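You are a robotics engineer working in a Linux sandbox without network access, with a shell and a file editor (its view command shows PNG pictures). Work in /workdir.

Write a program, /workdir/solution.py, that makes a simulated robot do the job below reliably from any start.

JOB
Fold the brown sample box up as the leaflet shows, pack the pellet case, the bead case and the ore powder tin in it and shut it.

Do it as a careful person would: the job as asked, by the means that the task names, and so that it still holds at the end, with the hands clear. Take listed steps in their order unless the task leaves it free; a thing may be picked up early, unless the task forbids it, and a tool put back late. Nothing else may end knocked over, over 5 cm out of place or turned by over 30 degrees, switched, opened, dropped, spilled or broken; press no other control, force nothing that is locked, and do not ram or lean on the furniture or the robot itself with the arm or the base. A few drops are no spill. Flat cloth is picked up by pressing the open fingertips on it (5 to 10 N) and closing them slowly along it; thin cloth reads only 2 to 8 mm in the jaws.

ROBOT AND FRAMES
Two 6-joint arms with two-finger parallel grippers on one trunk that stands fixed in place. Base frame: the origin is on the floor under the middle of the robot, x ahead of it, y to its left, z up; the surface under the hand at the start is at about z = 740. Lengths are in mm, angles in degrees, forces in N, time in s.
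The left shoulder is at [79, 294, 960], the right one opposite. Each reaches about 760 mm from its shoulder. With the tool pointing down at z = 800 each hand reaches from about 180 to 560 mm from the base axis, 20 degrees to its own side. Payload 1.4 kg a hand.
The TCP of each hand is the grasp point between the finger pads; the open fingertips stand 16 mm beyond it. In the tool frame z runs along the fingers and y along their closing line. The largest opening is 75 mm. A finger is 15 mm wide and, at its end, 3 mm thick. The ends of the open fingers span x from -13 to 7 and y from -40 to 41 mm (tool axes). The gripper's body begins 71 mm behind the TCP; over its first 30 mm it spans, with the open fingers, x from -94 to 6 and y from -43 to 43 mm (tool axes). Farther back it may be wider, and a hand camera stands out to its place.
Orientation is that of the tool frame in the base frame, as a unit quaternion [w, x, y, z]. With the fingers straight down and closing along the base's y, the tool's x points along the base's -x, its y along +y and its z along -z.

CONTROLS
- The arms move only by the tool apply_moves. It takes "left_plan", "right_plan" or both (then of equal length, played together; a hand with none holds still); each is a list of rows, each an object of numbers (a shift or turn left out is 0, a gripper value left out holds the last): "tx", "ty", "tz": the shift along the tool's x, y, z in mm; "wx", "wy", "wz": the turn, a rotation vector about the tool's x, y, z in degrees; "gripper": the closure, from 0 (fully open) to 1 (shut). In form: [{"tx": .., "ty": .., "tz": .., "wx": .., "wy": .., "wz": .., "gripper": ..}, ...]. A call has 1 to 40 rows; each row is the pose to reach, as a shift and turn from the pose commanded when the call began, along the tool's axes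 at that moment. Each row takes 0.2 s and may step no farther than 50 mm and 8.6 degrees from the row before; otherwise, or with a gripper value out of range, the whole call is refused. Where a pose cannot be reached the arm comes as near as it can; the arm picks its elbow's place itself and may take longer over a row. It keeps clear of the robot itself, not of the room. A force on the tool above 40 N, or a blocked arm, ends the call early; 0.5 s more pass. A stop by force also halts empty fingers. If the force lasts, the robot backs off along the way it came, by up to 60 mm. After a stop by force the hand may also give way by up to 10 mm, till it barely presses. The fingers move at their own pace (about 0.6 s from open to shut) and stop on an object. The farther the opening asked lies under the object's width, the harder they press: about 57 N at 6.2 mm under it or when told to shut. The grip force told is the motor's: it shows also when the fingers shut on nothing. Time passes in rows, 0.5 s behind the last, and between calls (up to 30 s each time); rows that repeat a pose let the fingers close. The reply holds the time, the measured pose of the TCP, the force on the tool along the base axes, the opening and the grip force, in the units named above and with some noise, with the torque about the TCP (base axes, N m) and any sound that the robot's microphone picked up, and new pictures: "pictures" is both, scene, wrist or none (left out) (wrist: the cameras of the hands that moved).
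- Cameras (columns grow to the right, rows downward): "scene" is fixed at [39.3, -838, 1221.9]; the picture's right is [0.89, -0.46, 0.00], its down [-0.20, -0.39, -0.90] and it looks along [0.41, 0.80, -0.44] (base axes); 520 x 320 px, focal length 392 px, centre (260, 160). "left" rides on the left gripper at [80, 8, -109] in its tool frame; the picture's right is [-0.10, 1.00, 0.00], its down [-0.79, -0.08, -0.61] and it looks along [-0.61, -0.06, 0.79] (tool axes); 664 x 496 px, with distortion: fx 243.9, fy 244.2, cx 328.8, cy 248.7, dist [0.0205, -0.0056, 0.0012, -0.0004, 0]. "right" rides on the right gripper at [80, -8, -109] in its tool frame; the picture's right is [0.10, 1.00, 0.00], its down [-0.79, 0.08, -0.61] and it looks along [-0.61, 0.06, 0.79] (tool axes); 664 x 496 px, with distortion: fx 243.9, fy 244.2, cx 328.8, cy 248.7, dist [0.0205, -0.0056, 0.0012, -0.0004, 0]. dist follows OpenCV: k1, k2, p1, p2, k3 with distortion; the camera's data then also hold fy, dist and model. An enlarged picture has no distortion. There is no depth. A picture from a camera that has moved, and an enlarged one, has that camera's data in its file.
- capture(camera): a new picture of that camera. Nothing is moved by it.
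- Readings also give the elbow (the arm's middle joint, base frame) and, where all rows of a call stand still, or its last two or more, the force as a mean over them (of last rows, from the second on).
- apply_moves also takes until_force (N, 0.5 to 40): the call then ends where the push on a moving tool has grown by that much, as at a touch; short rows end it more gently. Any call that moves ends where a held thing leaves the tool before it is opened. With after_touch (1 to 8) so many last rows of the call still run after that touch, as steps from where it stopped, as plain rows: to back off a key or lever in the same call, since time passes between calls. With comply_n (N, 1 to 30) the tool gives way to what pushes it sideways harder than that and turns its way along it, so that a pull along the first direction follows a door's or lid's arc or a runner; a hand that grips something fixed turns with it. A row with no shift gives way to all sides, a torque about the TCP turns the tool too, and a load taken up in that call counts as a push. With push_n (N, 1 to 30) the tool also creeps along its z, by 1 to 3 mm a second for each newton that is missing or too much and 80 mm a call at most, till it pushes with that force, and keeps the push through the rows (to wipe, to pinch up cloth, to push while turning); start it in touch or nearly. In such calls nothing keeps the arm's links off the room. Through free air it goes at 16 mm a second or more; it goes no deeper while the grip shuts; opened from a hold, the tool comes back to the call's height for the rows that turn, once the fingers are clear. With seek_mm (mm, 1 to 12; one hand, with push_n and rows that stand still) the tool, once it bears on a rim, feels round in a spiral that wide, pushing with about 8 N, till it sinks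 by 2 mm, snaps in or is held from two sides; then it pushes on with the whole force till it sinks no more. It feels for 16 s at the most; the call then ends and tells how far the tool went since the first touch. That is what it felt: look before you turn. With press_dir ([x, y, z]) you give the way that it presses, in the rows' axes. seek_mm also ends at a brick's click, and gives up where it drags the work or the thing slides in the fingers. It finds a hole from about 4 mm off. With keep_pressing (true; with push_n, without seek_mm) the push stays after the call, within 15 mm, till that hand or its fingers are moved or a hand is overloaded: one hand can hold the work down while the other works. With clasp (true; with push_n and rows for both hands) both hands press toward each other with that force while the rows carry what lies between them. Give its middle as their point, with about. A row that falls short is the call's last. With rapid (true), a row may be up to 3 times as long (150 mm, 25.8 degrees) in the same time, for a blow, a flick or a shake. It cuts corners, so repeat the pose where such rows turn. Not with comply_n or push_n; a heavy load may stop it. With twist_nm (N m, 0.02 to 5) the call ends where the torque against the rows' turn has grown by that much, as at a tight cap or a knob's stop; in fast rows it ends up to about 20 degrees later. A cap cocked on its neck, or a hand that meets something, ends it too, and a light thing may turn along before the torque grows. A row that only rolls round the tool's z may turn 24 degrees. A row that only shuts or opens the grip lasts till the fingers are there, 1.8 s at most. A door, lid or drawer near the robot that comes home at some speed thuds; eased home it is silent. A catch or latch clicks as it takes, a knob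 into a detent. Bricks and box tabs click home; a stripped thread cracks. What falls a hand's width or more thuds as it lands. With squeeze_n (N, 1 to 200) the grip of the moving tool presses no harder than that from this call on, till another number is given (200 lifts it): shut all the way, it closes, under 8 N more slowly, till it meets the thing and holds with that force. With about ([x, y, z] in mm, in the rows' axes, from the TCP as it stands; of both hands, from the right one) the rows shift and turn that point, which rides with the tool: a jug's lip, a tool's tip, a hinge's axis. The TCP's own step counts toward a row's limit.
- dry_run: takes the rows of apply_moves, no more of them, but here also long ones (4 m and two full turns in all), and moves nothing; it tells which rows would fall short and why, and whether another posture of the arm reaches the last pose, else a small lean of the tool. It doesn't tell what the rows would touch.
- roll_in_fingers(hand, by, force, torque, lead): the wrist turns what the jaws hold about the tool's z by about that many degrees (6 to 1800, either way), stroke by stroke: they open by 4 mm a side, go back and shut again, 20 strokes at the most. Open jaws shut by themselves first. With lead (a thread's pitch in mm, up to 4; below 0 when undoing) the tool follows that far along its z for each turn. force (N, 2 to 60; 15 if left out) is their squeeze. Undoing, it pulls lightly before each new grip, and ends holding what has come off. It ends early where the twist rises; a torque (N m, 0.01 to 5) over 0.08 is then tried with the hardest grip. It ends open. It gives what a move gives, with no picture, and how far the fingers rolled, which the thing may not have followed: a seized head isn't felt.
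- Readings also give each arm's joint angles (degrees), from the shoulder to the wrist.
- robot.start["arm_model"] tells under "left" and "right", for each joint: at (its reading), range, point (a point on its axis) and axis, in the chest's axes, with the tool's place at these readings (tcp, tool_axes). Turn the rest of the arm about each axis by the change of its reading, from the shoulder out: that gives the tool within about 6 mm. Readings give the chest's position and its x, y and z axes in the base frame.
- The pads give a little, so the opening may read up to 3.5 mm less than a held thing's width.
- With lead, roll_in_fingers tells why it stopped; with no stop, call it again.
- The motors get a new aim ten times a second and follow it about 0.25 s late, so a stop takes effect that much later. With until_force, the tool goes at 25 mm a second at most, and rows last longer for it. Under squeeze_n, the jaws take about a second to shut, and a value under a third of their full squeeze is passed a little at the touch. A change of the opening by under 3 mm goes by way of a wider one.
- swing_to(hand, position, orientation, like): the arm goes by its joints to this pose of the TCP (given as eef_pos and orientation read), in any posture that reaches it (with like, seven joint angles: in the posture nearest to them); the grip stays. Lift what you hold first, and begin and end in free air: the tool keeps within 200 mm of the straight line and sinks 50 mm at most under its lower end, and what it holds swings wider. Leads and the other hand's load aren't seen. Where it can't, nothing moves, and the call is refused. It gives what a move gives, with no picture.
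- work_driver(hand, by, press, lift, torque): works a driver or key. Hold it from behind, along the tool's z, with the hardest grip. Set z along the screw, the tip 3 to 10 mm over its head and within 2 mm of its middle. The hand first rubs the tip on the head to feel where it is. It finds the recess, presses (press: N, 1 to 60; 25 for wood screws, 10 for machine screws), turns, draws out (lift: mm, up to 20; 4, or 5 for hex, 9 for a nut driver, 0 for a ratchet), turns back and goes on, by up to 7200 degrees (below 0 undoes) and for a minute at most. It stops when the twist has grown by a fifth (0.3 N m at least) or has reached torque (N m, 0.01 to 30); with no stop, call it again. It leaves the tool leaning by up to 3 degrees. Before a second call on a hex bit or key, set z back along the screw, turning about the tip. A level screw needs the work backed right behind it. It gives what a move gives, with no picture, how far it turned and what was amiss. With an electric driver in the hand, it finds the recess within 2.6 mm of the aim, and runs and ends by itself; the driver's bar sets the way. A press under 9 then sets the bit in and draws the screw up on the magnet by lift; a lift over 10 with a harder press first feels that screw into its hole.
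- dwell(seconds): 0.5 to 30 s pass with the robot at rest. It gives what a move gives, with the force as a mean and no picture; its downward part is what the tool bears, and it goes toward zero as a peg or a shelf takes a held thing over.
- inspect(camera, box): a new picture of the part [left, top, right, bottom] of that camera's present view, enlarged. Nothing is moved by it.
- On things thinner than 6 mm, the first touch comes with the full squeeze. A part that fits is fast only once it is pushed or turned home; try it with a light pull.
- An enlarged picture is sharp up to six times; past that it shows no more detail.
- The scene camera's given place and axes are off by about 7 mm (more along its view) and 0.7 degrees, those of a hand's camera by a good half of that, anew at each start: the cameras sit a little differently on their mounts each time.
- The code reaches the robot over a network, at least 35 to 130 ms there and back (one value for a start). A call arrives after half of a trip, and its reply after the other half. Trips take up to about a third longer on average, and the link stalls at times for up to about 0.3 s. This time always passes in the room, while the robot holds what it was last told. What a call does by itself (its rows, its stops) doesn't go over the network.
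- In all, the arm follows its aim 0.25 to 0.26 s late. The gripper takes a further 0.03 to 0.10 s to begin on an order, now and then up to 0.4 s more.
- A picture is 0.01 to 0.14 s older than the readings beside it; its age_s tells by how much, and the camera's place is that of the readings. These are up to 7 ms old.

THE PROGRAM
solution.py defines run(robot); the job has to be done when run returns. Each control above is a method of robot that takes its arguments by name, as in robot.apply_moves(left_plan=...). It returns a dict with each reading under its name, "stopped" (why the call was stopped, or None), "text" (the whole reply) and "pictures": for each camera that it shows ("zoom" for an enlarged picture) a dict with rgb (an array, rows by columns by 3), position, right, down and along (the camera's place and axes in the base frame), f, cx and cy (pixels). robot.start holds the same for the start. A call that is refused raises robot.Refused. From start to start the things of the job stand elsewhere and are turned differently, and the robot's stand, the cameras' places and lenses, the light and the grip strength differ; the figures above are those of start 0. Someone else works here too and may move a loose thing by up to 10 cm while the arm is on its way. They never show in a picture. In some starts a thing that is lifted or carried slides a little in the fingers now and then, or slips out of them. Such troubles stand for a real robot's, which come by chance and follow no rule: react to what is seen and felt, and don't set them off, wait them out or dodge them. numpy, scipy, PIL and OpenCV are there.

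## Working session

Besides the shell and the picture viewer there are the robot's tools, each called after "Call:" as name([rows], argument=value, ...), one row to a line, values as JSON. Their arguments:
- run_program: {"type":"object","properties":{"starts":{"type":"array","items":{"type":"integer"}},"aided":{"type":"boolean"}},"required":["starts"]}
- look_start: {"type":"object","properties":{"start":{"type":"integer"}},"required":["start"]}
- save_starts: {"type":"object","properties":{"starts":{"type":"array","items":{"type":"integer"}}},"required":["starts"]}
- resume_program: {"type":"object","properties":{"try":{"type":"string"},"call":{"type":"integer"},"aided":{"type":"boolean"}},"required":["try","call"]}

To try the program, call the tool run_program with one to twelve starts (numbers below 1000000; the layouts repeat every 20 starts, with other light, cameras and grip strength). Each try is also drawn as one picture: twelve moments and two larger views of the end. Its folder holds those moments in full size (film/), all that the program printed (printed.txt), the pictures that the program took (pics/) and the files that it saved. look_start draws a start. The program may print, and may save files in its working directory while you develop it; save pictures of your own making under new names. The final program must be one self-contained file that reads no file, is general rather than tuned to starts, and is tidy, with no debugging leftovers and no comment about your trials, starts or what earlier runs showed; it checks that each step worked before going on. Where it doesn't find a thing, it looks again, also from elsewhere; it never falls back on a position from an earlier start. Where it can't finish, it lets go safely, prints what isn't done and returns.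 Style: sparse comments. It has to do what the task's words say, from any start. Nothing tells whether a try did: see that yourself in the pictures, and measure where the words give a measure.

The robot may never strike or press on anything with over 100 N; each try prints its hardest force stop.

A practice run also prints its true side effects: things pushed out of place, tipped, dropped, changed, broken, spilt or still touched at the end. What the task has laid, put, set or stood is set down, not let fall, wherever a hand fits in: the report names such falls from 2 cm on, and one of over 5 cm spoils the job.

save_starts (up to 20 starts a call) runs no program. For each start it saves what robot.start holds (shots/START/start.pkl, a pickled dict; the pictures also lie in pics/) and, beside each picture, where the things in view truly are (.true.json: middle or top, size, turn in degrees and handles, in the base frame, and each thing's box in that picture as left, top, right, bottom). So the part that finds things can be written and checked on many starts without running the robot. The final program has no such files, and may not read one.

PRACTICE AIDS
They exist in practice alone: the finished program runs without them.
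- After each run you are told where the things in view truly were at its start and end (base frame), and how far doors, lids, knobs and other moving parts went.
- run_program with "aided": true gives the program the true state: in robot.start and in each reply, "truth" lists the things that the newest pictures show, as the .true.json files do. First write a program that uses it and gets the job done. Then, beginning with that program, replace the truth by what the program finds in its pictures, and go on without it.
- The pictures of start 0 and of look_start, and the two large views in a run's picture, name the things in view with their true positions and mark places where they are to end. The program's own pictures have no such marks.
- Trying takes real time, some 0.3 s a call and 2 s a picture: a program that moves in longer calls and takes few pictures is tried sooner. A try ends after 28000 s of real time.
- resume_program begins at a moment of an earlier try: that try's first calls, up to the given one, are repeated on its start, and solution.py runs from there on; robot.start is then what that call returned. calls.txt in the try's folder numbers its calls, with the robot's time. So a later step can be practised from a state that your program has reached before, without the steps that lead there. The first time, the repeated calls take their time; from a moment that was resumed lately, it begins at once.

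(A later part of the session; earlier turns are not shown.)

```bash
cd /workdir && cat src/f_fold.py
```

```text
def cos(degrees):
    return np.cos(np.radians(degrees))


def sin(degrees):
    return np.sin(np.radians(degrees))


BLANK_Y, BOX_Y = -135.0, -96.0  # where both hands reach the box, before and after its front is up
# For each step: the least and the greatest x of the box's middle, its least distance from the leaflet, and its y.
PLACES = {"far side": (345, 405, 158, BLANK_Y), "near side": (364, 420, 125, BLANK_Y), "near ears": (355, 425, 125, BLANK_Y),
          "far ears": (350, 403, 157, BLANK_Y), "inner": (350, 408, 152, BOX_Y), "flap": (350, 420, 130, BOX_Y),
          "far wing": (345, 412, 154, BOX_Y), "near wing": (372, 425, 118, BOX_Y), "back": (375, 412, 108, BOX_Y)}
PRISED = 55  # a panel that rests at this angle has been creased past upright
EAR_REST = {"back": 76, "front": 64}


class Jaws:
    """Waypoints for a hand that closes across a crease, given by the place of its inner fingertip."""

    def __init__(self, job, hand, name, along=0.0, lean=0.0):
        self.frame = job.box @ flat_crease(name) @ pose(p=(0, along, -CARD / 2))
        outward = self.frame[:3, 3] - job.arms[hand].chain.points[0]
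        yaw = 90 * np.sign((job.box[:3, 1] if "wing" in name else outward) @ self.frame[:3, 1])
        self.R = aim(yaw, lean)

    def at(self, inside, height, tilt, span, width=None, press=0.0, share=1.0, pull=0.0):
        """share: 1 if the inner finger alone bears the press, 0 if both bear it alike."""
        lean = about(Y, -tilt)
        half = lean @ X * span / 2
        T = self.frame @ pose(lean @ self.R, vec(-inside, 0, height) + half)
        force = self.frame[:3, :3] @ (pull, 0, -press)
        return Way(T, width, force, np.cross(force, self.frame[:3, :3] @ half * share / 1000))


class Folder(Bench):
    def place(self, step):
        """The range of x, and the y, where the box has to lie for a step."""
        nearest, farthest, room, y = PLACES[step]
        front = np.percentile(GRID[self.table][:, 0], 1)
        nearest = max(nearest, front + 90 if "near" in step else min(385, front + 72))
        return nearest, min(max(farthest, nearest + 18), self.leaflet[0] - room), y

    def straddle(self, name, inside, tilt, span, inward=0.0):
        """Sets the open right hand down across a crease, its inner finger just touching the card."""
        jaws = Jaws(self, "right", name)
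        self.go("right", [jaws.at(inside, self.edge(name)[1] + 18, tilt, span, span), jaws.at(inside, 13, tilt, span)])
        self.go("right", [jaws.at(inside + inward, 11, tilt, span), jaws.at(inside + inward, CARD, tilt, span, press=1)], speed=14)
        return jaws

    def edge(self, name):
        """How far a panel's free edge lies outside its crease, and how high."""
        length = (np.subtract(PANELS[name][3], PANELS[name][1]) @ PANELS[name][2]).max()
        return length * cos(self.angles[name]), length * max(0, sin(self.angles[name]))

    def prise(self, name):
        """Bends a panel up: the inner finger stands in the crease, and the edge sticks to the outer pad while the hand tilts."""
        out, up = self.edge(name)
        length, bite, level = np.hypot(out, up), min(up + 1, 42), -3.5 if up < 10 else -1
        jaws = self.straddle(name, 7, level, out + 16)

        def stage(tilt, span, press):
            climbed = np.linspace(0, length - bite, 100)  # the inner fingertip's way up the panel
            lead = np.degrees(np.arcsin(np.minimum(bite / (length - climbed), 1)))
            k = np.abs((length - climbed) * cos(lead) - span).argmin()
            turned = tilt + lead[k]
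            return jaws.at(-climbed[k] * cos(turned), CARD + climbed[k] * sin(turned), tilt, span, 0, press, pull=-press / 6)
        pinch = [jaws.at(7, CARD, level, out + 16, press=9), jaws.at(2, CARD, level, out, out, 9, share=0.7, pull=-1)]
        self.go("right", pinch, hold=3, squeeze_n=7.5)
        self.go("right", [stage(tilt, out, press) for tilt, press in ((0, 17), (12, 17), (22, 17), (32, 15), (42, 11))], speed=40, squeeze_n=14)
        span = self.arms["right"].width
        if bite < 13 or abs(span - out) > 8 or self.arms["right"].grip_force < 3:
            return self.go("right", [jaws.at(10, CARD + 2, 42, 74, 74), jaws.at(10, CARD + 4, 42, 74), jaws.at(10, 70, 0, 74)], speed=80)
        tilt = 40 if "near" in name else 47
        ways = [stage(min(tilt, 42), span, 6) for span in np.linspace(span, 0, max(2, int(span / 4.5) + 1))[1:]]
        self.go("right", ways[0])
        bent = stage(tilt, 0, 6)
        bent.moment -= 0.2 * jaws.frame[:3, 1]
        self.go("right", ways + [bent], speed=80, squeeze_n=200)
        self.go("right", [stage(20, 0, 4), stage(-10, 0, 3)], speed=70)
        self.go("right", [Way(stage(-10, 0, 0).T, 40)] * 2 + [jaws.at(15, 70, 0, 74, 74)], speed=80)

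    def curl(self, name):
        """Folds an upright panel over toward the inner finger, which holds the box down, and presses it flat."""
        inside = min(72 - self.edge(name)[0], 60)
        jaws = self.straddle(name, inside - 10, 1, 74, inward=10)
        over = [jaws.at(inside, CARD, min(28, 5 * k), span, span, press=19, pull=-k / 12)
                for k, span in enumerate(np.linspace(74, inside - 33, 12))]
        flat = jaws.at(inside, CARD, 0, inside - 33, press=19, share=0, pull=-1)
        self.go("right", over + [flat], squeeze_n=50, hold=1)
        self.go("right", over[::-2] + [jaws.at(inside, CARD, 0, 74, 74), jaws.at(inside - 12, 20, 0, 74), jaws.at(inside - 15, 70, 0, 74)], speed=80)

    def measure_panel(self, name, inside=10, again=False):
        """A leaning panel is best seen from over its crease, an upright one from farther inside."""
        self.rise("right", height=68)
        self.body.swing(right=Jaws(self, "right", name).at(inside, 72, 0, 74, 74))
        self.observe("right", name)
        if (self.angles[name] > 78) != (inside > 50) and not again:
            self.measure_panel(name, 122 - inside, True)

    def stand_up(self, name, least=PRISED):
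        """Works a side, wing or flap until it rests at that angle or more."""
        for stroke in range(9):
            if self.angles[name] < least and (self.settle(*self.place(name), slack=6 * bool(stroke)) or not stroke):
                self.measure_panel(name)
            if self.angles[name] < PRISED:
                self.prise(name)
                self.measure_panel(name)
            elif self.angles[name] < least:
                self.curl(name)
                self.measure_panel(name, inside=112)
            else:
                return
        raise Trouble(f"the {name} does not stay up")

    def raise_sides(self):
        self.travel(PARKED["left"])
        for name in ("far side", "near side"):
            self.stand_up(name)

    def hold_side(self, hand, side, v, slant=6):
        """Clamps a side between the pads and presses it on the table, the hand leaning back from the box's middle."""
        u = SIDES[side]
        R = about(Y, slant * u) @ aim(-90 * np.sign(v), 45)
        loose, held = 85 + 50 * cos(self.angles[side + " side"]), 84.5 + 24 * sin(slant)
        self.body.swing(**{hand: self.at((u * loose, v, 75), R, 52)})
        self.go(hand, self.at((u * loose, v, 24), R), speed=80)
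        self.go(hand, [self.at((u * (loose + held) / 2, v, 24), R, 0), self.at((u * held, v, 24), R)], hold=1, squeeze_n=200)
        self.check_grip(hand, f"{side} side")
        self.go(hand, self.at((u * held, v, 24), R, force=-12 * Z))
        self.angles[side + " side"] = 90.0 - slant

    def check_grip(self, hand, what, least=1.0, most=5.0):
        if not least < self.arms[hand].width < most:
            self.go(hand, self.arms[hand].way, hold=2)
        if not least < self.arms[hand].width < most:
            raise Trouble(f"the {hand} hand does not hold the {what}")

    def release_side(self, hand, side):
        way = self.arms[hand].way
        self.go(hand, [way.moved(), way.moved(self.box[:3, :3] @ (SIDES[side] * 14, 0, 5), 52)], hold=1)
        self.rise(hand)

    def fold_ear(self, hand, side, end, angle):
        name, u, v = f"{side} {end} ear", SIDES[side], ENDS[end]
        R = aim(-90 * v, 42)

        def behind(turned, gap=5.0, up=0.0, push=0.0):
            T = folded({**self.angles, name: turned})[name]
            return self.at(apply(T, (u * 112, v * 130, CARD / 2 - gap)) + up * Z, R, 0, push * T[:3, 2])
        self.observe(hand, name)
        for _ in range(3):
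            first = self.angles[name]
            self.go(hand, [behind(first, 18, 55), behind(first, 18)], speed=100)
            self.go(hand, [behind(turned, push=turned / 110) for turned in np.linspace(first, angle, 11)], speed=55)
            self.go(hand, [behind(angle - 35), behind(angle - 70, 12), behind(angle - 70, 12, 50)], speed=80)
            self.observe(hand, name)
            if self.angles[name] >= EAR_REST[end]:
                return
        raise Trouble(f"the {name} does not stay in")

    def fold_ears(self):
        for side, end in (("near", "front"), ("near", "back"), ("far", "back"), ("far", "front")):
            holder, pusher, v, angle = ("left", "right", 55, 168) if end == "back" else ("right", "left", -30, 145)
            if self.angles[f"{side} {end} ear"] < EAR_REST[end] - 3:
                self.settle(*self.place(side + " ears"), slack=4)
                self.rise(*HANDS)
                self.body.swing(**{pusher: self.at((0, ENDS[end] * 150, 85), aim(-90 * ENDS[end], 42), 0)})
                self.hold_side(holder, side, v)
                self.fold_ear(pusher, side, end, angle)
                self.release_side(holder, side)
                self.observe(pusher, side + " side")

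    def raise_front(self):
        """The right hand tips the box so that the left can grip the inner wall, crease it and pull the front wall up by it."""
        jaws = Jaws(self, "left", "front", along=-12, lean=16)
        held, lift = self.arms["right"].way, max(0, 1 - self.angles["front"] / 18) * Z

        def pushing(front, top, span, push):
            inner = front + top
            out, up = 53.3 * cos(front) + 40 * cos(inner) + 2 * sin(inner), 53.3 * sin(front) + 40 * sin(inner) - 2 * cos(inner)
            return jaws.at(-out, up + CARD / 2, min(inner - 90, 0), -span, span, -push * cos(inner), pull=-push * sin(inner))
        self.rise("left", height=95)
        self.body.swing(left=jaws.at(-140, 70, -45, -50, 50))
        self.body.move(left=jaws.at(-140, 13, -45, -50), right=held.moved(30 * lift), speed=80)
        self.body.move(left=jaws.at(-95, 13, -45, -50), right=held.moved(52 * lift))
        self.body.move(left=jaws.at(-86, 33, -45, -50, press=-1, pull=-1), right=held.moved(25 * lift))
        upright = self.box @ hinge((84.4, 0, CARD / 2), Y, -6) @ inverse(self.box) @ held.T
        self.go("right", [held.moved(), Way(upright, force=held.force)])
        closing = [jaws.at(-93 * cos(front), 93 * sin(front), -45, -span, span, press=-1, pull=-1)
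                   for front, span in ((26, 40), (31, 30), (36, 20), (41, 10), (44, 0))]
        self.angles["front"] = 15.0
        self.go("left", closing, hold=2, squeeze_n=200)
        self.check_grip("left", "inner wall")
        self.go("left", [pushing(front, 8, 0, 1.7) for front in (50, 63, 76, 88)])
        self.go("left", [pushing(90, top, min(30, top), 3.5) for top in (12, 24, 36, 48, 60, 70)])
        self.go("left", [pushing(88, 55, 30, 1), pushing(65, 42, 30, 0), pushing(42, 25, 30, 0)])
        self.rise("left", height=115)
        self.angles.update({"front": 45.0, "top": 23.0, "inner": 1.0, "far side": 89.0})

    def roll_over(self):
        """One finger rolls the inner wall over the ears; the other holds the near side upright, then backs the front wall."""
        def at(front, rolled, u, lean, tilt, swivel, span, push, hold=0.0):
            top = min(rolled, 90)
            tip = apply(folded({"front": front, "top": top, "inner": rolled - top})["inner"], (u, 188, -1)) - 5 * cos(swivel) * Y
            R = about(Z, -swivel) @ about(Y, -tilt)
            force = push * vec(0, -sin(front + rolled), cos(front + rolled))
            way = self.at(tip - R @ X * span / 2, R @ aim(-90, lean), span, force + hold * X)
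            way.moment = self.box[:3, :3] @ np.cross(R @ X * span / 2000, force)
            return way
        front, rolled = self.angles["front"], self.angles["top"] + self.angles["inner"]
        first = at(front, rolled, -42, 45, 18, 0, 74, 0)
        raising = [((front + 90) / 2, rolled + 13, -42, 36, 23, 0, 74, 1.5), (90, max(52, rolled + 10), -42, 26, 23, 0, 74, 2.5),
                   (90, max(64, rolled), -42, 22, 24, 0, 74, 3)]
        rolling = [(90, 72, -28, 18, 26, 0, 64, 3.2, 3), (90, 88, -28, 12, 16, 0, 60, 3.5, 2.5), (90, 108, -28, 6, 4, 0, 60, 4.5, 2.5),
                   (90, 122, -30, 4, 0, 8, 74, 4.5), (90, 126, -30, 2, 0, 45, 74, 4.5), (90, 130, -28, 0, 0, 78, 60, 4.5),
                   (90, 140, -24, 0, 0, 78, 38, 4)]
        outside = first.moved(32 * self.box[:3, 1])
        self.body.swing(left=outside.moved(45 * Z))
        self.go("left", [outside, first] + [at(*stage) for stage in raising], speed=80)
        self.angles.update(front=50.0, top=50.0, inner=45.0)  # as they spring back unless the tabs catch
        self.go("left", [at(front, max(least, rolled), *rest) for front, least, *rest in rolling], speed=70)
        deep, pinch, clicks = at(90, 158, -18, 0, 0, 78, 30, 0), at(90, 172, -18, 0, 0, 78, 14, 0).moved(width=0), self.body.clicks
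        for press in (6, 10, 12):
            self.go("left", [deep, deep.moved(force=-press * Z)], hold=1)
            self.go("left", pinch, hold=5, squeeze_n=200)
            self.go("left", pinch.moved(force=-14 * Z), hold=2, squeeze_n=8)
            self.go("left", [pinch, pinch.moved(width=20), pinch.moved(width=30)], hold=1)
            if self.body.clicks >= clicks + 2:
                self.note_locked()
                break
        self.go("left", pinch.moved(width=44), hold=1)
        self.rise("left", height=100)

    def note_locked(self):
        self.locked = True
        self.angles.update({name: 90.0 for name in HINGES if "side" in name or "front" in name}, top=80.0, inner=99.0)

    def fold_front(self):
        if self.locked:
            return
        self.travel(self.vantage("left"))
        self.observe("left", "far side")
        flat = self.angles["front"] + self.angles["top"] < 30
        self.settle(*self.place("far ears" if flat else "inner"), slack=4)
        self.hold_side("right", "far", -30, slant=6 * flat)
        if flat:
            self.observe("left")
            self.raise_front()
            held, shift = self.arms["right"].way, (BOX_Y - self.box[1, 3]) * Y
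            self.go("right", [held.moved(), held.moved(shift), held.moved(shift, force=held.force)])
            self.box = pose(p=shift) @ self.box
        self.body.swing(left=self.vantage("left"))
        self.observe("left", "front", "top")
        self.roll_over()
        self.release_side("right", "far")
        self.body.swing(left=self.vantage("left"))
        if not self.locked:
            self.observe("left", "front", "near side", "far side")
            if min(self.angles["front"], self.angles["near side"]) < 84:
                raise Trouble("the inner wall has not locked over the ears")
            self.note_locked()
        self.observe("left")

    def raise_lid_rim(self):
        self.body.swing(left=PARKED["left"])
        self.stand_up("flap")  # creased no farther, so that it presses on the inner wall and holds the lid
        self.stand_up("far wing", 88)
        self.stand_up("near wing", 88)

    def raise_back(self):
        """Lifts the lid by its flap until the back wall stands against the sides."""
        self.settle(*self.place("back"))
        self.hold_side("left", "near", 35, slant=-1)
        self.observe("right")
        jaws, flap = Jaws(self, "right", "flap", along=-10, lean=31), self.angles["flap"]

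        def holding(back, width=None, out=0.0):
            bent = min(flap, 142 - back)
            frames = folded({"back": back * 0.87, "lid": back * 0.13, "flap": bent})
            _, v, z = apply(frames["flap"], (0, -336 - out, CARD / 2))
            return jaws.at(v + 310, z, back + bent - 90, 0, width, pull=-back / 100)
        self.body.swing(right=holding(0, 36, 55))
        self.go("right", [holding(0), holding(0, 0)], hold=2, squeeze_n=200)
        self.check_grip("right", "flap")
        self.go("right", [holding(back) for back in range(9, 100, 10)], speed=90)
        self.go("right", [holding(back) for back in (80, 70, 55)] + [holding(55, 50)] * 2 + [holding(50, 50, 50)], speed=90)
        self.angles.update(back=24.0, lid=-2.0, flap=flap - 3)
        self.body.swing(right=PARKED["right"])
        self.release_side("left", "near")
        self.body.swing(left=self.vantage("left"))
        self.observe("left", "back", "lid")
        if self.angles["back"] < 17:
            raise Trouble("the back wall has not come up")

    def hold_front(self):
        jaws = Jaws(self, "left", "front", along=-28, lean=14)
        self.travel(jaws.at(23, 90, 0, 40, 40))
        self.go("left", [jaws.at(23, 39, 0, 40), jaws.at(3, 39, 0, 0, 0)], hold=2, squeeze_n=200)
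        self.check_grip("left", "front wall", 5, 13)
        return jaws

    def slide(self, goal):
        """Once the lid is off the table, the box is drawn by its front wall."""
        if self.angles["back"] < 12:
            return super().slide(goal)
        self.hold_front()
        there = Way(goal @ inverse(self.box) @ self.arms["left"].way.T)
        self.go("left", [there, there, there.moved(width=40)], hold=2)
        self.box = goal
        self.travel(self.vantage("left"))
        self.observe("left")

    def push_lid_over(self):
        """The right hand pushes the lid; the left holds the front wall, then backs it, then tucks the flap in."""
        def behind(turned, gap=4.0, push=0.0):
            back = min(turned - self.angles["lid"], 90)
            T = folded({"back": back, "lid": turned - back})["lid"]
            R = aim(-20, np.interp(turned, (40, 90, 180), (62, 52, 42)), 70)
            return self.at(apply(T, (20, np.interp(turned, (20, 60, 180), (-298, -285, -280)), -gap)), R, 0, push * T[:3, 2])

        def tucking(lid, flap, gap=1.0):
            _, v, z = apply(folded({"back": 90, "lid": lid, "flap": flap})["flap"], (0, -339, -gap))
            return jaws.at(89.3 - v, z, -50, 0, 0, pull=min(0, self.angles["flap"] - flap) / 18)
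        jaws, right = self.hold_front(), self.arms["right"]
        self.go("left", jaws.at(3, 39, 0, 0, press=6))
        first = self.angles["back"] + self.angles["lid"]
        start, waiting = behind(first, 25).moved(-45 * self.box[:3, 1]), jaws.at(-38, 100, -50, 0, 0)
        self.body.swing(right=start.moved(100 * Z))
        self.go("right", [start, behind(first, 25)])
        self.go("right", [behind(turned, 6, 0.8) for turned in np.linspace(first, 108, 9)], speed=90)
        self.go("left", [jaws.at(3, 39, 0, 0), jaws.at(-2, 42, -5, -18, 18), jaws.at(-2, 44, -20, -28, 28),
                         jaws.at(-2, 46, -45, -28, pull=-0.7)])
        self.go("right", [behind(turned, push=1.2) for turned in (120, 132, 145)])
        self.go("left", [jaws.at(-12, 50, -45, -28), jaws.at(-18, 75, -50, -28), waiting])
        for flap in (110, 118, 126):
            self.go("right", behind(160, push=1.2))
            if apart(right.tip(), right.way.T)[0] > 18:
                break
            self.go("left", [tucking(70, 40, 10), tucking(70, 70, 4), tucking(70, 90), tucking(71, flap)])
            self.body.move(left=tucking(78, flap - 2), right=behind(170, push=1.5), speed=30)
            self.go("left", [jaws.at(-20, 80, -50, 0), waiting])
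            self.go("right", [behind(180, 2, 2), behind(180, 2, 5)])
            if right.tip()[2, 3] < TABLE + 63:
                break
        self.go("right", [behind(180, 2), behind(172, 2), behind(150, 2), behind(135, 10)], speed=40)

    def lid_is_shut(self):
        self.body.swing(left=self.vantage("left"), right=PARKED["right"])
        self.observe("left", "back", "lid")
        return self.angles["lid"] > 86

    def shut_lid(self):
        if self.attempt and self.lid_is_shut():
            return
        self.settle(*self.place("back"), slack=15)
        self.push_lid_over()
        if not self.lid_is_shut():
            raise Trouble("the lid is not shut")
```

```bash
cd /workdir && cat src/d_calib.py; cat exp/dev.py exp/full.py; cat tools/mk.sh; cat tools/calall.py
```

```text
CELL = 5.0
GRID = np.stack(np.meshgrid(np.arange(0, 900, CELL), np.arange(-850, 500, CELL), [TABLE], indexing="ij"), -1)[:, :, 0]
# Half of the flat blank's outline in the box frame (origin under the floor's middle, y toward the front wall).
HALF_OUTLINE = np.array([
    (0, 199.2), (28, 199.2), (31, 202.1), (63, 202.1), (66, 199.2), (78.1, 199.2), (80.9, 148.6), (81, 143), (87, 143),
    (87.5, 145.2), (124.5, 145.2), (134.6, 125.2), (134.6, 85.5), (136.5, 85.5), (136.5, -85.5), (134.6, -85.5),
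    (134.6, -125.2), (124.5, -145.2), (87.5, -145.2), (86, -149), (97.8, -156), (109.4, -170), (118.1, -185),
    (124, -197.5), (124, -284.8), (80, -302.3), (80, -309), (74.5, -309), (62.8, -353.5), (0, -353.5)])
OUTLINE = np.vstack([HALF_OUTLINE, HALF_OUTLINE[-2:0:-1] * (-1, 1)])


def along_edges(corners, spacing, margin=3.0):
    """Points along a closed polygon, with the direction of their edges."""
    points, directions = [], []
    for a, b in zip(corners, np.roll(corners, -1, axis=0)):
        length = np.linalg.norm(b - a)
        if length > 2 * margin + 2:
            for s in np.linspace(margin, length - margin, max(2, int(length / spacing))):
                points.append(a + s * unit(b - a))
                directions.append(unit(b - a))
    return np.array(points), np.array(directions)


def across(view, camera, points, directions, reach):
    """Colour profiles across projected edges: pixels, normals, offsets along the normals, colours."""
    pixels = view.project(points, camera)
    tangents = view.project(points + directions, camera) - pixels
    tangents /= np.linalg.norm(tangents, axis=1, keepdims=True) + 1e-9
    normals = np.column_stack([-tangents[:, 1], tangents[:, 0]])
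    offsets = np.arange(-reach - 4, reach + 4.01, 0.25)
    colours = 0
    for side in (-1, 0, 1):
        at = (pixels[:, None] + normals[:, None] * offsets[:, None] + side * tangents[:, None]).astype(np.float32)
        colours = colours + cv2.remap(view.rgb, at[..., 0], at[..., 1], cv2.INTER_LINEAR, borderMode=cv2.BORDER_REPLICATE) / 3
    return pixels, normals, offsets, colours


def is_card(rgb):
    r, g, b = np.moveaxis(np.asarray(rgb, float) + 3, -1, 0)
    return (r > 18) & (r > 1.08 * g) & (r < 1.7 * g) & (g > 1.12 * b) & (r > 1.35 * b) & (r / g < 1.12 * g / b)


def is_table(rgb):
    r, g, b = np.moveaxis(np.asarray(rgb, float), -1, 0)
    return (g > 1.1 * r + 1.5) & (g > b)


def is_ground(rgb):
    """Table, or the grey of the floor and the robot."""
    return is_table(rgb) | (rgb[..., 0] < 1.15 * rgb[..., 2])


def card_border(view, camera, points, directions, reach):
    """Pixels and normals of an outline, how far along the normals the card ends, and where that was found."""
    pixels, normals, offsets, colours = across(view, camera, points, directions, reach)
    slope = ndimage.gaussian_filter1d(colours[..., 0] - colours[..., 1], 4, axis=1, order=1)
    slope *= is_card(np.roll(colours, -14, axis=1)) & is_ground(np.roll(colours, 14, axis=1))
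    slope, offsets = slope[:, 16:-16], offsets[16:-16]
    gaps = offsets[slope.argmax(1)]
    return pixels, normals, gaps, (slope.max(1) > 0.6) & view.shows(pixels + normals * gaps[:, None])


def measure_mount(view):
    """The hand camera's offset on its mount, from the open fingers' outline, with the root of its information."""
    points, directions = [], []
    for side in (-1, 1):
        corners = (FINGER_OUTLINE + (0, view.width / 2, 0)) * (1, side, 1)
        for a, b, shares in zip(corners, corners[1:], (np.linspace(0.15, 0.92, 14), np.linspace(0.1, 0.9, 10), [0.5] * 3,
                                                       (0.3, 0.5, 0.7), np.linspace(0.1, 0.9, 10))):
            points += [a + s * (b - a) for s in shares]
            directions += [side * unit(b - a)] * len(shares)
    points, directions, x = np.array(points), np.array(directions), np.zeros(6)
    every = np.arange(len(points))
    for reach in (12, 6, 3, 2):
        pixels, normals, offsets, colours = across(view, MOUNT[view.hand] @ nudge(x), points, directions, reach)
        slope = ndimage.gaussian_filter1d(colours.mean(2), 3, axis=1, order=1)
        best = slope[:, 16:-16].argmax(1) + 16
        found, good = pixels + normals * offsets[best, None], slope[every, best] > 1.0

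        def misfit(x):
            gaps = ((view.project(points, MOUNT[view.hand] @ nudge(x)) - found) * normals).sum(1)
            return np.r_[gaps[good] / 0.3, x / ERROR_SPREAD[1]]
        x = least_squares(misfit, x, loss="soft_l1").x
    return x


def from_above(view, height=TABLE):
    """The picture's colours at the points of GRID; black where it doesn't show them."""
    return view.sample(view.soft, GRID + (0, 0, height - TABLE))


def best_match(evidence, outline, yaws):
    """Score and pose at which an outline covers most evidence, with least just around it."""
    best = (-np.inf, None)
    for yaw in yaws:
        shape = np.zeros((171, 171), np.uint8)
        cv2.fillPoly(shape, [np.round((outline @ about(Z, yaw)[:2, :2].T)[:, ::-1] / CELL + 85).astype(np.int32)], 1)
        kernel = 2 * shape.astype(np.float32) - cv2.dilate(shape, np.ones((11, 11), np.uint8))
        score = cv2.filter2D(np.float32(evidence), -1, kernel, borderType=cv2.BORDER_CONSTANT) / shape.sum()
        cell = np.unravel_index(score.argmax(), score.shape)
        if score[cell] > best[0]:
            best = score[cell], pose(about(Z, yaw), GRID[cell])
    return best


def search_blank(views):
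    """The flat blank's rough place."""
    evidence = sum(np.where(is_card(colours), 1, -1.0 * (colours.max(2) > 60)) for colours in map(from_above, views))
    return best_match(evidence, OUTLINE, range(-60, 61, 3))[1]


def camera_over_blank(view, guess):
    """How many points of the outline agree, and the camera's pose in the flat blank's frame, with its covariance."""
    flat, directions = along_edges(OUTLINE, 4)
    directions = np.column_stack([directions, np.zeros(len(flat))])
    near = ((guess[:2, 3] - flat) * np.cross(Z, directions)[:, :2]).sum(1) > 0
    points = np.column_stack([flat, np.where(near, CARD / 2, CARD)])
    x = np.zeros(6)
    for reach in (30, 20, 12, 6, 3, 2):
        pixels, normals, gaps, good = card_border(view, guess @ nudge(x), points, directions, reach)
        found = pixels + normals * gaps[:, None]
        if good.sum() < 30:
            return 0, guess, None

        def misfit(x):
            gaps = ((view.project(points, guess @ nudge(x)) - found) * normals).sum(1)
            return np.r_[(gaps / np.where(near, 1.0, 0.35))[good], x / vec(20, 20, 20, 5, 5, 5) * max(1, reach / 2)]
        fit = least_squares(misfit, x, loss="soft_l1", ftol=1e-3)
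        x = fit.x
    return (np.abs(fit.fun) < 1.5).sum(), guess @ nudge(x), 4 * np.linalg.inv(fit.jac.T @ fit.jac)


def on_table(x):
    return pose(about(Z, x[2]), (x[0], x[1], TABLE))


def table_place(T):
    return vec(T[0, 3], T[1, 3], np.degrees(np.arctan2(T[1, 0], T[0, 0])))


class Calibration:
    """Fits both arms' errors to pictures of the flat blank."""

    def __init__(self, arms):
        self.arms, self.sights, self.places = arms, [], []
        self.mounts = {hand: [] for hand in HANDS}

    def sight(self, view, blank):
        agreeing, seen, spread = max((camera_over_blank(view, inverse(place) @ view.pose) for place in (blank, search_blank([view]))),
                                     key=lambda result: result[0])
        if agreeing > 70:
            spread = spread + np.diag(vec(0.25, 0.25, 0.25, 0.06, 0.06, 0.06) ** 2)
            return view, len(self.places), seen, np.linalg.inv(np.linalg.cholesky(spread))

    def take(self, views):
        """Returns the blank's pose and corrects the views' places, or returns None if they don't agree."""
        for view in views:
            self.mounts[view.hand].append(measure_mount(view))
        blank = search_blank(views)
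        for _ in range(2):
            sights = list(filter(None, (self.sight(view, blank) for view in views)))
            while sights:
                errors, places, misses = self.solve(self.sights + sights, self.places + [table_place(blank)])
                if misses[-len(sights):].max() < 1.5:
                    break
                sights.pop(misses[-len(sights):].argmax())
            else:
                return None
            blank = on_table(places[-1])
            for view in views:
                view.pose = self.camera(view, errors)
        if len(sights) > 0.7 * len(views):
            self.sights, self.places = self.sights + sights, list(places)
            for hand in HANDS:
                self.arms[hand].errors = errors[hand]
            return blank

    def camera(self, view, errors):
        arm = self.arms[view.hand]
        return arm.tool(view.q, view.heading, errors[view.hand]) @ arm.mount(errors[view.hand])

    def solve(self, sights, guesses):
        tips = vec((0, -OPEN / 2, 16), (0, OPEN / 2, 16))
        seen_tips = {hand: apply(inverse(MOUNT[hand] @ nudge(np.median(self.mounts[hand], axis=0))), tips) for hand in HANDS}

        def unpack(x):
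            return dict(zip(HANDS, ERROR_MEAN + x[:72].reshape(2, 6, 6) * ERROR_SPREAD)), x[72:].reshape(-1, 3)

        def misfit(x):
            errors, places = unpack(x)
            parts = []
            for view, place, seen, weight in sights:
                gap = inverse(on_table(places[place]) @ seen) @ self.camera(view, errors)
                parts.append(weight @ np.r_[gap[:3, 3], np.degrees(cv2.Rodrigues(gap[:3, :3])[0][:, 0])])
            for hand, arm in self.arms.items():
                parts.append(((apply(inverse(arm.mount(errors[hand])), tips) - seen_tips[hand]) / (0.3, 0.3, 0.8)).ravel())
            return np.concatenate(parts + [x[:72], (places - guesses).ravel() / 100])
        known = [(self.arms[hand].errors - ERROR_MEAN) / ERROR_SPREAD for hand in HANDS]
        fit = least_squares(misfit, np.r_[np.ravel(known), np.ravel(guesses)], ftol=1e-3, max_nfev=12)
        return *unpack(fit.x), np.sqrt((fit.fun[:6 * len(sights)].reshape(-1, 6) ** 2).mean(1))


import pickle, json, time, builtins, os, traceback, glob
np.set_printoptions(precision=1, suppress=True, linewidth=220)
def log(*a, file='out.txt'):
    for name in {file, 'all.txt' if file == 'out.txt' else file}:
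        with open(name, 'a') as f: builtins.print(*a, file=f)
def print(*a): builtins.print(*a); log('PRINT', *a)
NAMES = {n: n.replace('far', 'left').replace('near', 'right').replace('wing', 'lid wing') for n in HINGES}
NAMES.update(front='front wall', top='wall top', inner='inner wall', back='back wall', flap='lid flap')
def short(n): return n if ' ' not in n else ''.join(w[0] for w in n.split()).upper()
def truth(r):
    t = r.get('truth') or []
    t = t['things'] if isinstance(t, dict) else t
    return {x['name'].replace('brown sample box ', '').replace('brown sample ', ''): x for x in t}
class Spy:
    def __init__(self, robot, n=0):
        self._r, self.n, self.start, self.Refused, self.truth, self.last, self.fresh = robot, n, robot.start, robot.Refused, truth(robot.start), robot.start, {}
    def __getattr__(self, name):
        if name.startswith('_'): raise AttributeError(name)
        def call(**kw):
            r = getattr(self._r, name)(**kw)
            self.n += 1
            if 'time_s' in r:
                self.last = r
                other = [l for l in r['text'].split('\n') if not l.startswith(('left_', 'right_', 'chest', 'time_s', 'stops so far', 'stopped in')) and 'joints allow' not in l]
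                if other or r['stopped']: log(f'   #{self.n} {caller()} >>', (r['stopped'] or '')[:120], str(other)[:200])
            if r.get('pictures'):
                self.fresh = truth(r); self.truth.update(self.fresh)
            return r
        return call
def plain(o, memo):
    if isinstance(o, dict): return {k: plain(v, memo) for k, v in o.items() if k not in ('rgb', 'covered', 'soft', 'robot', 'heard')}
    if isinstance(o, (list, tuple)): return type(o)(plain(v, memo) for v in o)
    if type(o).__name__ in globals() and hasattr(o, '__dict__'):
        if id(o) not in memo:
            memo[id(o)] = d = {'__c': type(o).__name__}
            d['d'] = plain(o.__dict__, memo)
        return memo[id(o)]
    return o
def rich(o, memo):
    if isinstance(o, dict) and '__c' in o:
        if id(o) not in memo:
            memo[id(o)] = x = object.__new__(globals()[o['__c']]); x.__dict__.update(rich(o['d'], memo))
        return memo[id(o)]
    if isinstance(o, dict): return {k: rich(v, memo) for k, v in o.items()}
    if isinstance(o, (list, tuple)): return type(o)(rich(v, memo) for v in o)
    return o
def loads(path): return rich(pickle.load(open(path, 'rb')), {})
def mark(job): pickle.dump(plain(job, {}), open(f'state_{job.body.robot.n}.pkl', 'wb'))
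def arm_balls(self, q, width):
    T, points, axes = self.chain.forward(q)
    c, r = (x[:-1] for x in Way(T @ TIP, width).balls())
    roll = apply(T, (-44, 0, -166))
    forearm = points[3] + np.linspace(0, 1, 8)[:, None] * (points[2] - points[3])
    return np.vstack([c, roll + 1.4 * (points[4] - roll), forearm]), np.r_[r, 42, np.full(8, 40)]
def arm_push(self):
    T, points, axes = self.chain.forward(self.q)
    levers = np.cross(axes, (T @ TIP)[:3, 3] - points) / 1000
    return np.linalg.lstsq(levers / (STIFFNESS * FRICTION)[:, None], (self.sent - self.q) / FRICTION, rcond=None)[0]
SKIP = {'call', 'caller', 'play', 'dev_play', 'move', 'go', 'swing', 'log', 'dev_observe', 'dev_measure', 'observe', 'dev_look', 'look', 'peek', '<lambda>', 'wrapped'}
def caller():
    f = [f for f in traceback.extract_stack() if f.name not in SKIP][-1]
    return f'{f.name}:{f.lineno}'
def state(spy, only=None):
    t = spy.fresh; b = t.get('box', {})
    return (f'box {b["centre"][0]:.0f},{b["centre"][1]:.0f},{(b["yaw"] + 360) % 360 - 180:.0f} t{b["tilt"]} ' if b else '') + ' '.join(f'{short(n)}={t[k]["now"]:.0f}' for n, k in NAMES.items() if k in t and abs(t[k]['now']) > 0.9 and (only is None or n in only))
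def peek(job, cam):
    spy = job.body.robot; spy.capture(camera=cam); log(f'   #{spy.n} {caller()} PEEK', state(spy)); mark(job)
PEEK, JOB, FROM, UNTIL = {}, [], None, None
def install():
    play, measure, look, locate, init, take, leaflet = Body.play, Sighting.measure, Body.look, Bench.locate, Bench.__init__, Calibration.solve, find_leaflet
    def dev_play(self, rows, **o):
        try: return play(self, rows, **o)
        finally:
            job = JOB[0]; c = caller()
            for h in rows if job.box is not None else ():
                a = self.arms[h]; log(self.robot.n, c, h, *np.round(np.r_[a.q, a.sent, a.wanted, a.heading, a.way.force], 2), file='joints.txt'); Bi = inverse(job.box); T = Bi @ a.tip(); W = Bi @ a.way.T
                log(f'#{self.robot.n} t{self.robot.last["time_s"]:.0f}', c, h[0], T[:3, 3], 'e', T[:3, 3] - W[:3, 3], f'r{apart(T, W)[1]:.0f} F', (Bi[:3, :3] @ arm_push(a)).round(), f'w {a.width} g {a.grip_force:.0f}', 'ft', np.round(self.robot.last[h + '_ft_force']), file='all.txt')
            if c.split(':')[0] in PEEK: peek(job, PEEK[c.split(':')[0]])
    def dev_look(self, hand):
        v = look(self, hand); spy = self.robot; job = JOB[0]
        v.rec = dict(view=plain(v, {}), rgb=cv2.imencode('.png', np.uint8(np.clip(v.rgb + 0.5, 0, 255)))[1], hand=hand, box=job.box, angles=dict(job.angles), hinges=None, truth=dict(spy.truth), fresh=list(spy.fresh), where=caller())
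        pickle.dump(v.rec, open(f'obs_{spy.n}.pkl', 'wb')); LAST[:] = [v.rec]; del v.rec
        return v
    LAST = []
    def dev_measure(self, box, angles, hinges):
        r = B, A, share, doubt = measure(self, box, angles, hinges); spy = JOB[0].body.robot; b = spy.fresh.get('box')
        LAST[0]['hinges'] = hinges; pickle.dump(LAST[0], open(f'obs_{spy.n}.pkl', 'wb'))
        err = table_place(B) - vec(*b['centre'][:2], (b['yaw'] + 360) % 360 - 180) if b else ''
        T = {n: spy.fresh[k]['now'] for n, k in NAMES.items() if k in spy.fresh}
        log(f'#{spy.n} t{spy.last["time_s"]:.0f} {caller()} {self.view.hand[0]}', table_place(B), 'e', err, f'tilt{b["tilt"]}' if b and b['tilt'] else '', f's{share:.2f} d{doubt:.1f}',
            *[f'{short(n)}={A[n]:.0f}' + (f'({T[n]:.0f})' if n in T else '') for n in HINGES if n in hinges or abs(T.get(n, A[n]) - A[n]) > 6])
        return r
    def dev_locate(self, name, views):
        locate(self, name, views); t = self.body.robot.truth.get(name)
        log(f'#{self.body.robot.n} t{self.body.robot.last["time_s"]:.0f}', name, self.cases[name], 'e', self.cases[name][:2] - t['centre'][:2] if t else '', 'uv', apply(inverse(self.box), (*self.cases[name][:2], TABLE))[:2]); mark(self)
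    def dev_solve(self, *a):
        t0 = time.process_time(); r = take(self, *a); log('calib', r[1][-1], 'miss', r[2], f'{time.process_time() - t0:.0f}s'); return r
    def dev_init(self, robot):
        if FROM:
            self.__dict__.update(loads(glob.glob(f'/workdir/runs/{FROM[0]}*/state_{FROM[1]}.pkl')[0]).__dict__); self.body.robot = Spy(robot, FROM[1])
        else: init(self, Spy(robot))
        JOB[:] = [self]
    observe = Bench.observe
    def dev_observe(self, *a, **k):
        r = observe(self, *a, **k); mark(self); return r
    Body.play, Sighting.measure, Body.look, Bench.locate, Bench.__init__, Calibration.solve, Bench.observe = dev_play, dev_measure, dev_look, dev_locate, dev_init, dev_solve, dev_observe
    order = STEPS
    def wrap(name):
        f = getattr(Packer, name)
        def wrapped(self):
            if FROM and order.index(name) < order.index(FROM[2]) or UNTIL and order.index(name) > order.index(UNTIL): return
            mark(self); log(f'== {name} #{self.body.robot.n} t{self.body.robot.last["time_s"]:.0f} {time.strftime("%T")}', self.leaflet if name == 'clear_room' else '')
            try: return f(self)
            except Trouble:
                FAILS.append(name)
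                if len(FAILS) > MAXFAIL:
                    log(traceback.format_exc()[-160:]); peek(self, 'scene'); raise Enough
                raise
        setattr(Packer, name, wrapped)
    for name in order: wrap(name)
class Enough(Exception): pass
STEPS = 'look_round clear_room look_closely raise_sides fold_ears fold_front raise_lid_rim raise_back pack shut_lid'.split()
FAILS, MAXFAIL = [], 3
real_run = run
def run(robot):
    install()
    try: real_run(robot)
    except Enough: return
    except Exception: log(traceback.format_exc()[-1500:]); return
    peek(JOB[0], 'scene'); log('END', time.strftime('%T'))
MAXFAIL = 4
PEEK = {'push_lid_over': 'scene'}
#!/bin/bash
cd /workdir; cat src/*.py exp/dev.py exp/$1.py > solution.py; python3 -m py_compile solution.py; date +%T
exec(open('/workdir/tools/vlib.py').read())
import sys
LAY=pickle.load(open('/workdir/tools/layouts.pkl','rb'))
runs=sorted(os.path.dirname(f).split('/')[-1] for p in (sys.argv[1:] or ['*']) for f in glob.glob(f'/workdir/runs/{p}/state_0.pkl'))
for run in runs:
    keys=allobs(run); rs=[r for r in map(obs,keys[:48]) if r['where'].startswith(('survey','tour'))]
    sets=[rs[i:i+8] for i in range(0,len(rs)-7,8)][:6 if run in('063_start3','063_start14') else 1]
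    for rs in sets[:3]:
        job=loads(f'/workdir/runs/{run}/state_0.pkl'); cal=Calibration(job.arms); views=[r['view'] for r in rs]
        for v in views: v.pose=cal.camera(v,{h:a.errors for h,a in job.arms.items()})
        out=[]; solve=cal.solve
        def spy(s,p):
            r=solve(s,p); m=dict(zip([id(x[0]) for x in s],r[2])); out.append(' '.join(f'{m[id(v)]:.1f}' if id(v) in m else '---' for v in views)); return r
        cal.solve=spy; t0=time.time()
        B=cal.take(views); t=rs[-1]['truth']; b=t['box']; lf=[v for k,v in t.items() if 'leaflet' in k]
        e=table_place(B)-vec(*b['centre'][:2],(b['yaw']+360)%360-180) if B is not None else None
        L=None
        if B is not None:
            bare=bare_table(views) if 'blank' not in bare_table.__code__.co_varnames else bare_table(views,B); L=find_leaflet(views,bare)
        builtins.print(run,np.round(b['centre'][:2]),'e',e,'|',out[0] if out else '','|',len(out),out[-1] if len(out)>1 else '','| leaflet',None if L is None else L[:2]-LAY[int(run.split('start')[1])%20]['leaflet'][:2],f'{time.time()-t0:.0f}s')
```

```bash
cd /workdir && cat tools/vlib.py tools/pre.py tools/lib.py; ls runs | tail -15; ls runs/065_start26 | head -50
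```

```text
exec(open('/workdir/tools/lib.py').read())
def obs(key):
    run,n=key.split('/'); r=pickle.load(open(glob.glob(f'/workdir/runs/{run}/obs_{n}.pkl')[0],'rb'))
    v=r['view']=rich(r['view'],{}); v.rgb=np.float32(cv2.imdecode(r['rgb'],1)); v.soft=cv2.GaussianBlur(v.rgb,(0,0),0.9); r['key']=key
    r['tang']=dict(r['angles']); r['tang'].update({n:r['truth'][t]['now'] for n,t in NAMES.items() if t in r['fresh']})
    return r
def allobs(pat='*'): return [f'{f.split("/")[3]}/{f.split("_")[-1][:-4]}' for f in sorted(glob.glob(f'/workdir/runs/{pat}/obs_*.pkl'),key=lambda f:(f.split("/")[3],int(f.split("_")[-1][:-4])))]
def overlay(view,box,ang,label='',gamma=0.6,lines=True):
    im=(255*np.clip(view.rgb/255.,0,1)**gamma).astype(np.uint8).copy()
    for n,p in PANELS.items() if lines else ():
        c=np.array(p[3]); pts=np.vstack([np.linspace(a,b,6) for a,b in zip(c,np.roll(c,-1,0))])
        px=view.project(apply(box@folded(ang)[n],np.c_[pts,np.full(len(pts),CARD/2)]))
        for a,b in zip(px,px[1:]):
            if min(a.min(),b.min())>-500: cv2.line(im,tuple((a*16).astype(int)),tuple((b*16).astype(int)),(0,255,255),1,cv2.LINE_AA,4)
    cv2.putText(im,label,(4,16),0,0.55,(255,255,0),1,cv2.LINE_AA); return im
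def sheet(ims,cols=3,name='pics/v.png',scale=1):
    ims=ims+[np.zeros_like(ims[0])]*(-len(ims)%cols)
    im=np.vstack([np.hstack(ims[i:i+cols]) for i in range(0,len(ims),cols)])
    cv2.imwrite('/workdir/'+name,cv2.resize(im,None,fx=scale,fy=scale,interpolation=cv2.INTER_AREA)[...,::-1])
# kinematic rehearsal of the whole job: python3 tools/pre.py layouts [first step] [last step] [x y yaw]
import sys
exec(open('/workdir/tools/lib.py').read())
LAY=pickle.load(open('/workdir/tools/layouts.pkl','rb')); worst={}
def where():
    f=sys._getframe(); out=[]; tag=''
    while f:
        if any(x in f.f_code.co_filename for x in ('/e_job','/f_','/g_')) and f.f_code.co_name not in('go','run'):
            out.insert(0,f.f_code.co_name+('' if out else f':{f.f_lineno}')); tag=tag or ' '.join(str(f.f_locals[k]) for k in ('name','side','end') if k in f.f_locals and isinstance(f.f_locals[k],str))[:9]
        f=f.f_back
    return tag+' '+'>'.join(out[-2:])
def note(kind,v):
    k=(where(),kind); worst[k]=min(worst.get(k,1e9),round(float(v)))
class Fake:
    Refused=ValueError
    def __init__(s,st): s.start=st; s.t=0; s.n=0
    def apply_moves(s,**kw):
        A=J.arms; plans={h:kw[h+'_plan'] for h in HANDS if h+'_plan' in kw}; n=len(list(plans.values())[0]); s.t+=0.2*n+0.65; s.n+=1
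        for k in range(n):
            for h,p in plans.items(): Q[h]=ROWS[h].pop(0); W[h]=75*(1-p[k]['gripper'])
            B=[arm_balls(A[h],Q[h],W[h]) for h in HANDS]
            g=gap_arms(*B),min(map(gap_platform,B)),min(gap_leaflet(b,L['leaflet']) for b in B),min((outside_block(b[0],vec(0,L['left']+40,0),vec(2e3,2e3,785))-b[1]).min() for b in B)
            for kind,v,lim in zip(('arms','platform','leaflet','tray'),g,(15,22,8,5)):
                if v<lim: note(kind,v)
            if SWING:
                for h in plans:
                    c,r=Way(A[h].chain.forward(Q[h])[0]@TIP,W[h]).balls(); d=[c[:,2]-TABLE-18]
                    for bd,T in zip(BOUNDS,folded(J.angles).values()):
                        l=apply(inverse(J.box@T),c); d.append(np.hypot(np.maximum((l[:,:2]@bd[:,:2].T+bd[:,2]).max(1),0),l[:,2]))
                    v=(np.min(d,0)-r).min()
                    if v<8: note('swing-box',v)
        r=dict(stopped=None,text='heard: click')
        for h in HANDS: r.update({h+'_joint angles':np.insert(A[h].wanted,2,0),h+'_width':W[h] or 50,h+'_grasp_force':20})
        return r
_cmd=Arm.command; ROWS={h:[] for h in HANDS}; SWING=[]
def cmd(a,q,way):
    ROWS[a.hand].append(q+a.bend(q,np.zeros(6),a.errors)); c=_cmd(a,q,way)
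    v=gap_platform(arm_balls(a,c,way.width))
    if v<20: note('cmd-platform',v)
    return c
Arm.command=cmd
_sw=Body.swing
def sw(s,**k):
    SWING.append(1)
    try: return _sw(s,**k)
    finally: SWING.pop()
Body.swing=sw
_jf=Arm.joints_for
def jf(a,T,near):
    q,m=_jf(a,T,near)
    if m>2 and sys._getframe(1).f_code.co_name=='move': note('miss',-m)
    return q,m
Arm.joints_for=jf
Body.look=lambda s,h: PICS.append(1)
def observe(j,hand,*hinges,**k):
    PICS.append(1); f=sys._getframe(1).f_code.co_name
    if f=='lid_is_shut': j.angles.update(back=90,lid=91)
    for n in hinges:
        k=seen[n]=seen.get(n,-1)+1
        if f=='measure_panel': j.angles[n]=(0.5,19,72,93)[min(k,3)]
        elif n.endswith(' ear'): j.angles[n]=0 if k==0 else 87 if 'back' in n else 76
        elif 'side' in n: j.angles[n]=71 if j.angles['front']<80 else 91
        elif n=='back' and f=='raise_back': j.angles[n]=25
Bench.observe=observe
Folder.check_grip=lambda *a,**k:None
Calibration.take=lambda s,v:J.box
search_blank=lambda v:J.box
Sighting=lambda v:SimpleNamespace(measure=lambda b,a,h:(b,a,1,0))
def locate(j,name,views):
    w=j.arms['left'].way
    if name not in j.cases: j.cases[name]=L['cases'][name]
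    elif sys._getframe(1).f_code.co_name=='draw_near': j.cases[name]=vec(*w.T[:2,3],j.cases[name][2]); print('    DRAW',name,j.cases[name])
    elif w.width==64: j.cases[name]=vec(*w.T[:2,3],np.degrees(np.arctan2(w.T[1,1],w.T[0,1]))); print('   ',name,'->',j.cases[name],'lean',round(np.degrees(np.arccos(-w.T[2,2]))))
Bench.locate=locate
table_cells=lambda *v:(bare_table(),0)
bare_table=lambda *v:(GRID[...,0]>=L['front'])&(GRID[...,0]<L['front']+495)&(GRID[...,1]<=L['left'])&(GRID[...,1]>L['left']-880)&~((GRID[...,0]>L['leaflet'][0])&(np.abs(GRID[...,1]-L['leaflet'][1])<210))&np.all([np.linalg.norm(GRID[...,:2]-c[:2],axis=2)>27 for c in L['cases'].values()],0)
find_leaflet=lambda *a:L['leaflet']
a=sys.argv[1:]; steps=STEPS[STEPS.index(a[1]) if len(a)>1 else 0:STEPS.index(a[2])+1 if len(a)>2 else None]
for s in eval(f'[{a[0]}]'):
    L=LAY[s]; R=Fake(start(s)); J=Packer(R); J.box=on_table(L['box']); Q={h:J.arms[h].q for h in HANDS}; W={h:75 for h in HANDS}; seen={}; PICS=[]; worst.clear()
    for h in HANDS: ROWS[h].clear()
    print('layout',s,L['leaflet'],L['front'],L['left']); times=[]
    for name in STEPS[:STEPS.index(steps[-1])+1]:
        if name==steps[0]:
            worst.clear()
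            if len(a)>3: J.box=on_table(vec(*map(float,a[3:6]))); J.settle=lambda *r,**k:setattr(J,"box",on_table(vec(float(a[3]),r[2]+float(a[4]),float(a[5]))))
        try: getattr(J,name)(); times.append(round(R.t))
        except Trouble as e: print('  TROUBLE',name,e,[f'{f.name}:{f.lineno}' for f in traceback.extract_tb(e.__traceback__)][1:-1])
    print('   t',times,'calls',R.n,'pics',len(PICS))
    G={}
    for (w,kind),v in worst.items():
        k=(w.rsplit(':',1)[0],kind)
        if kind!='miss' or v<-5: G[k]=min(G.get(k,(1e9,)),(v,w.rsplit(':',1)[1]))
    print('  ','; '.join(f'{k[0].strip()}:{v[1]} {k[1]} {v[0]}' for k,v in G.items()))
import glob
for f in sorted(glob.glob('/workdir/src/*.py'))+['/workdir/exp/dev.py']: exec(compile(open(f).read(),f,'exec'))
print=builtins.print
def start(s): return pickle.load(open(f'/workdir/shots/{s}/start.pkl','rb'))
def things(s):
    th={}
    for c in ['scene','right','left']:
        for t in json.load(open(f'/workdir/shots/{s}/pics/000_{c}.true.json'))['things']: th[t['name'].replace('brown sample ','')]=t
    return th
log=print
def gap_arms(a,b):
    return (np.linalg.norm(a[0][:,None]-b[0][None],axis=2)-a[1][:,None]-b[1][None]).min()
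def gap_platform(a):
    return (outside_block(a[0],vec(-200,-440,790),vec(160,440,850))-a[1]).min()
def gap_leaflet(a,L):
    b=a[0]-L
    return (np.maximum(b@vec(-cos(25),0,sin(25)),np.abs(b[:,1])-210)-a[1]-18*(a[1]==42)).min()
064_start23
064_start26
064_start34
064_start5
064_start8
065_start10
065_start15
065_start16
065_start19
065_start23
065_start26
065_start34
065_start5
065_start8
065_start9
all.txt
calls.txt
film
film.png
joints.txt
obs_10.pkl
obs_106.pkl
obs_117.pkl
obs_127.pkl
obs_13.pkl
obs_134.pkl
obs_139.pkl
obs_143.pkl
obs_149.pkl
obs_15.pkl
obs_154.pkl
obs_158.pkl
obs_165.pkl
obs_170.pkl
obs_174.pkl
obs_18.pkl
obs_180.pkl
obs_185.pkl
obs_189.pkl
obs_193.pkl
obs_199.pkl
obs_20.pkl
obs_213.pkl
obs_227.pkl
obs_23.pkl
obs_236.pkl
obs_239.pkl
obs_247.pkl
obs_258.pkl
obs_26.pkl
obs_266.pkl
obs_269.pkl
obs_277.pkl
obs_288.pkl
obs_295.pkl
obs_3.pkl
obs_305.pkl
obs_308.pkl
obs_317.pkl
obs_329.pkl
obs_336.pkl
obs_346.pkl
obs_352.pkl
obs_36.pkl
obs_362.pkl
```

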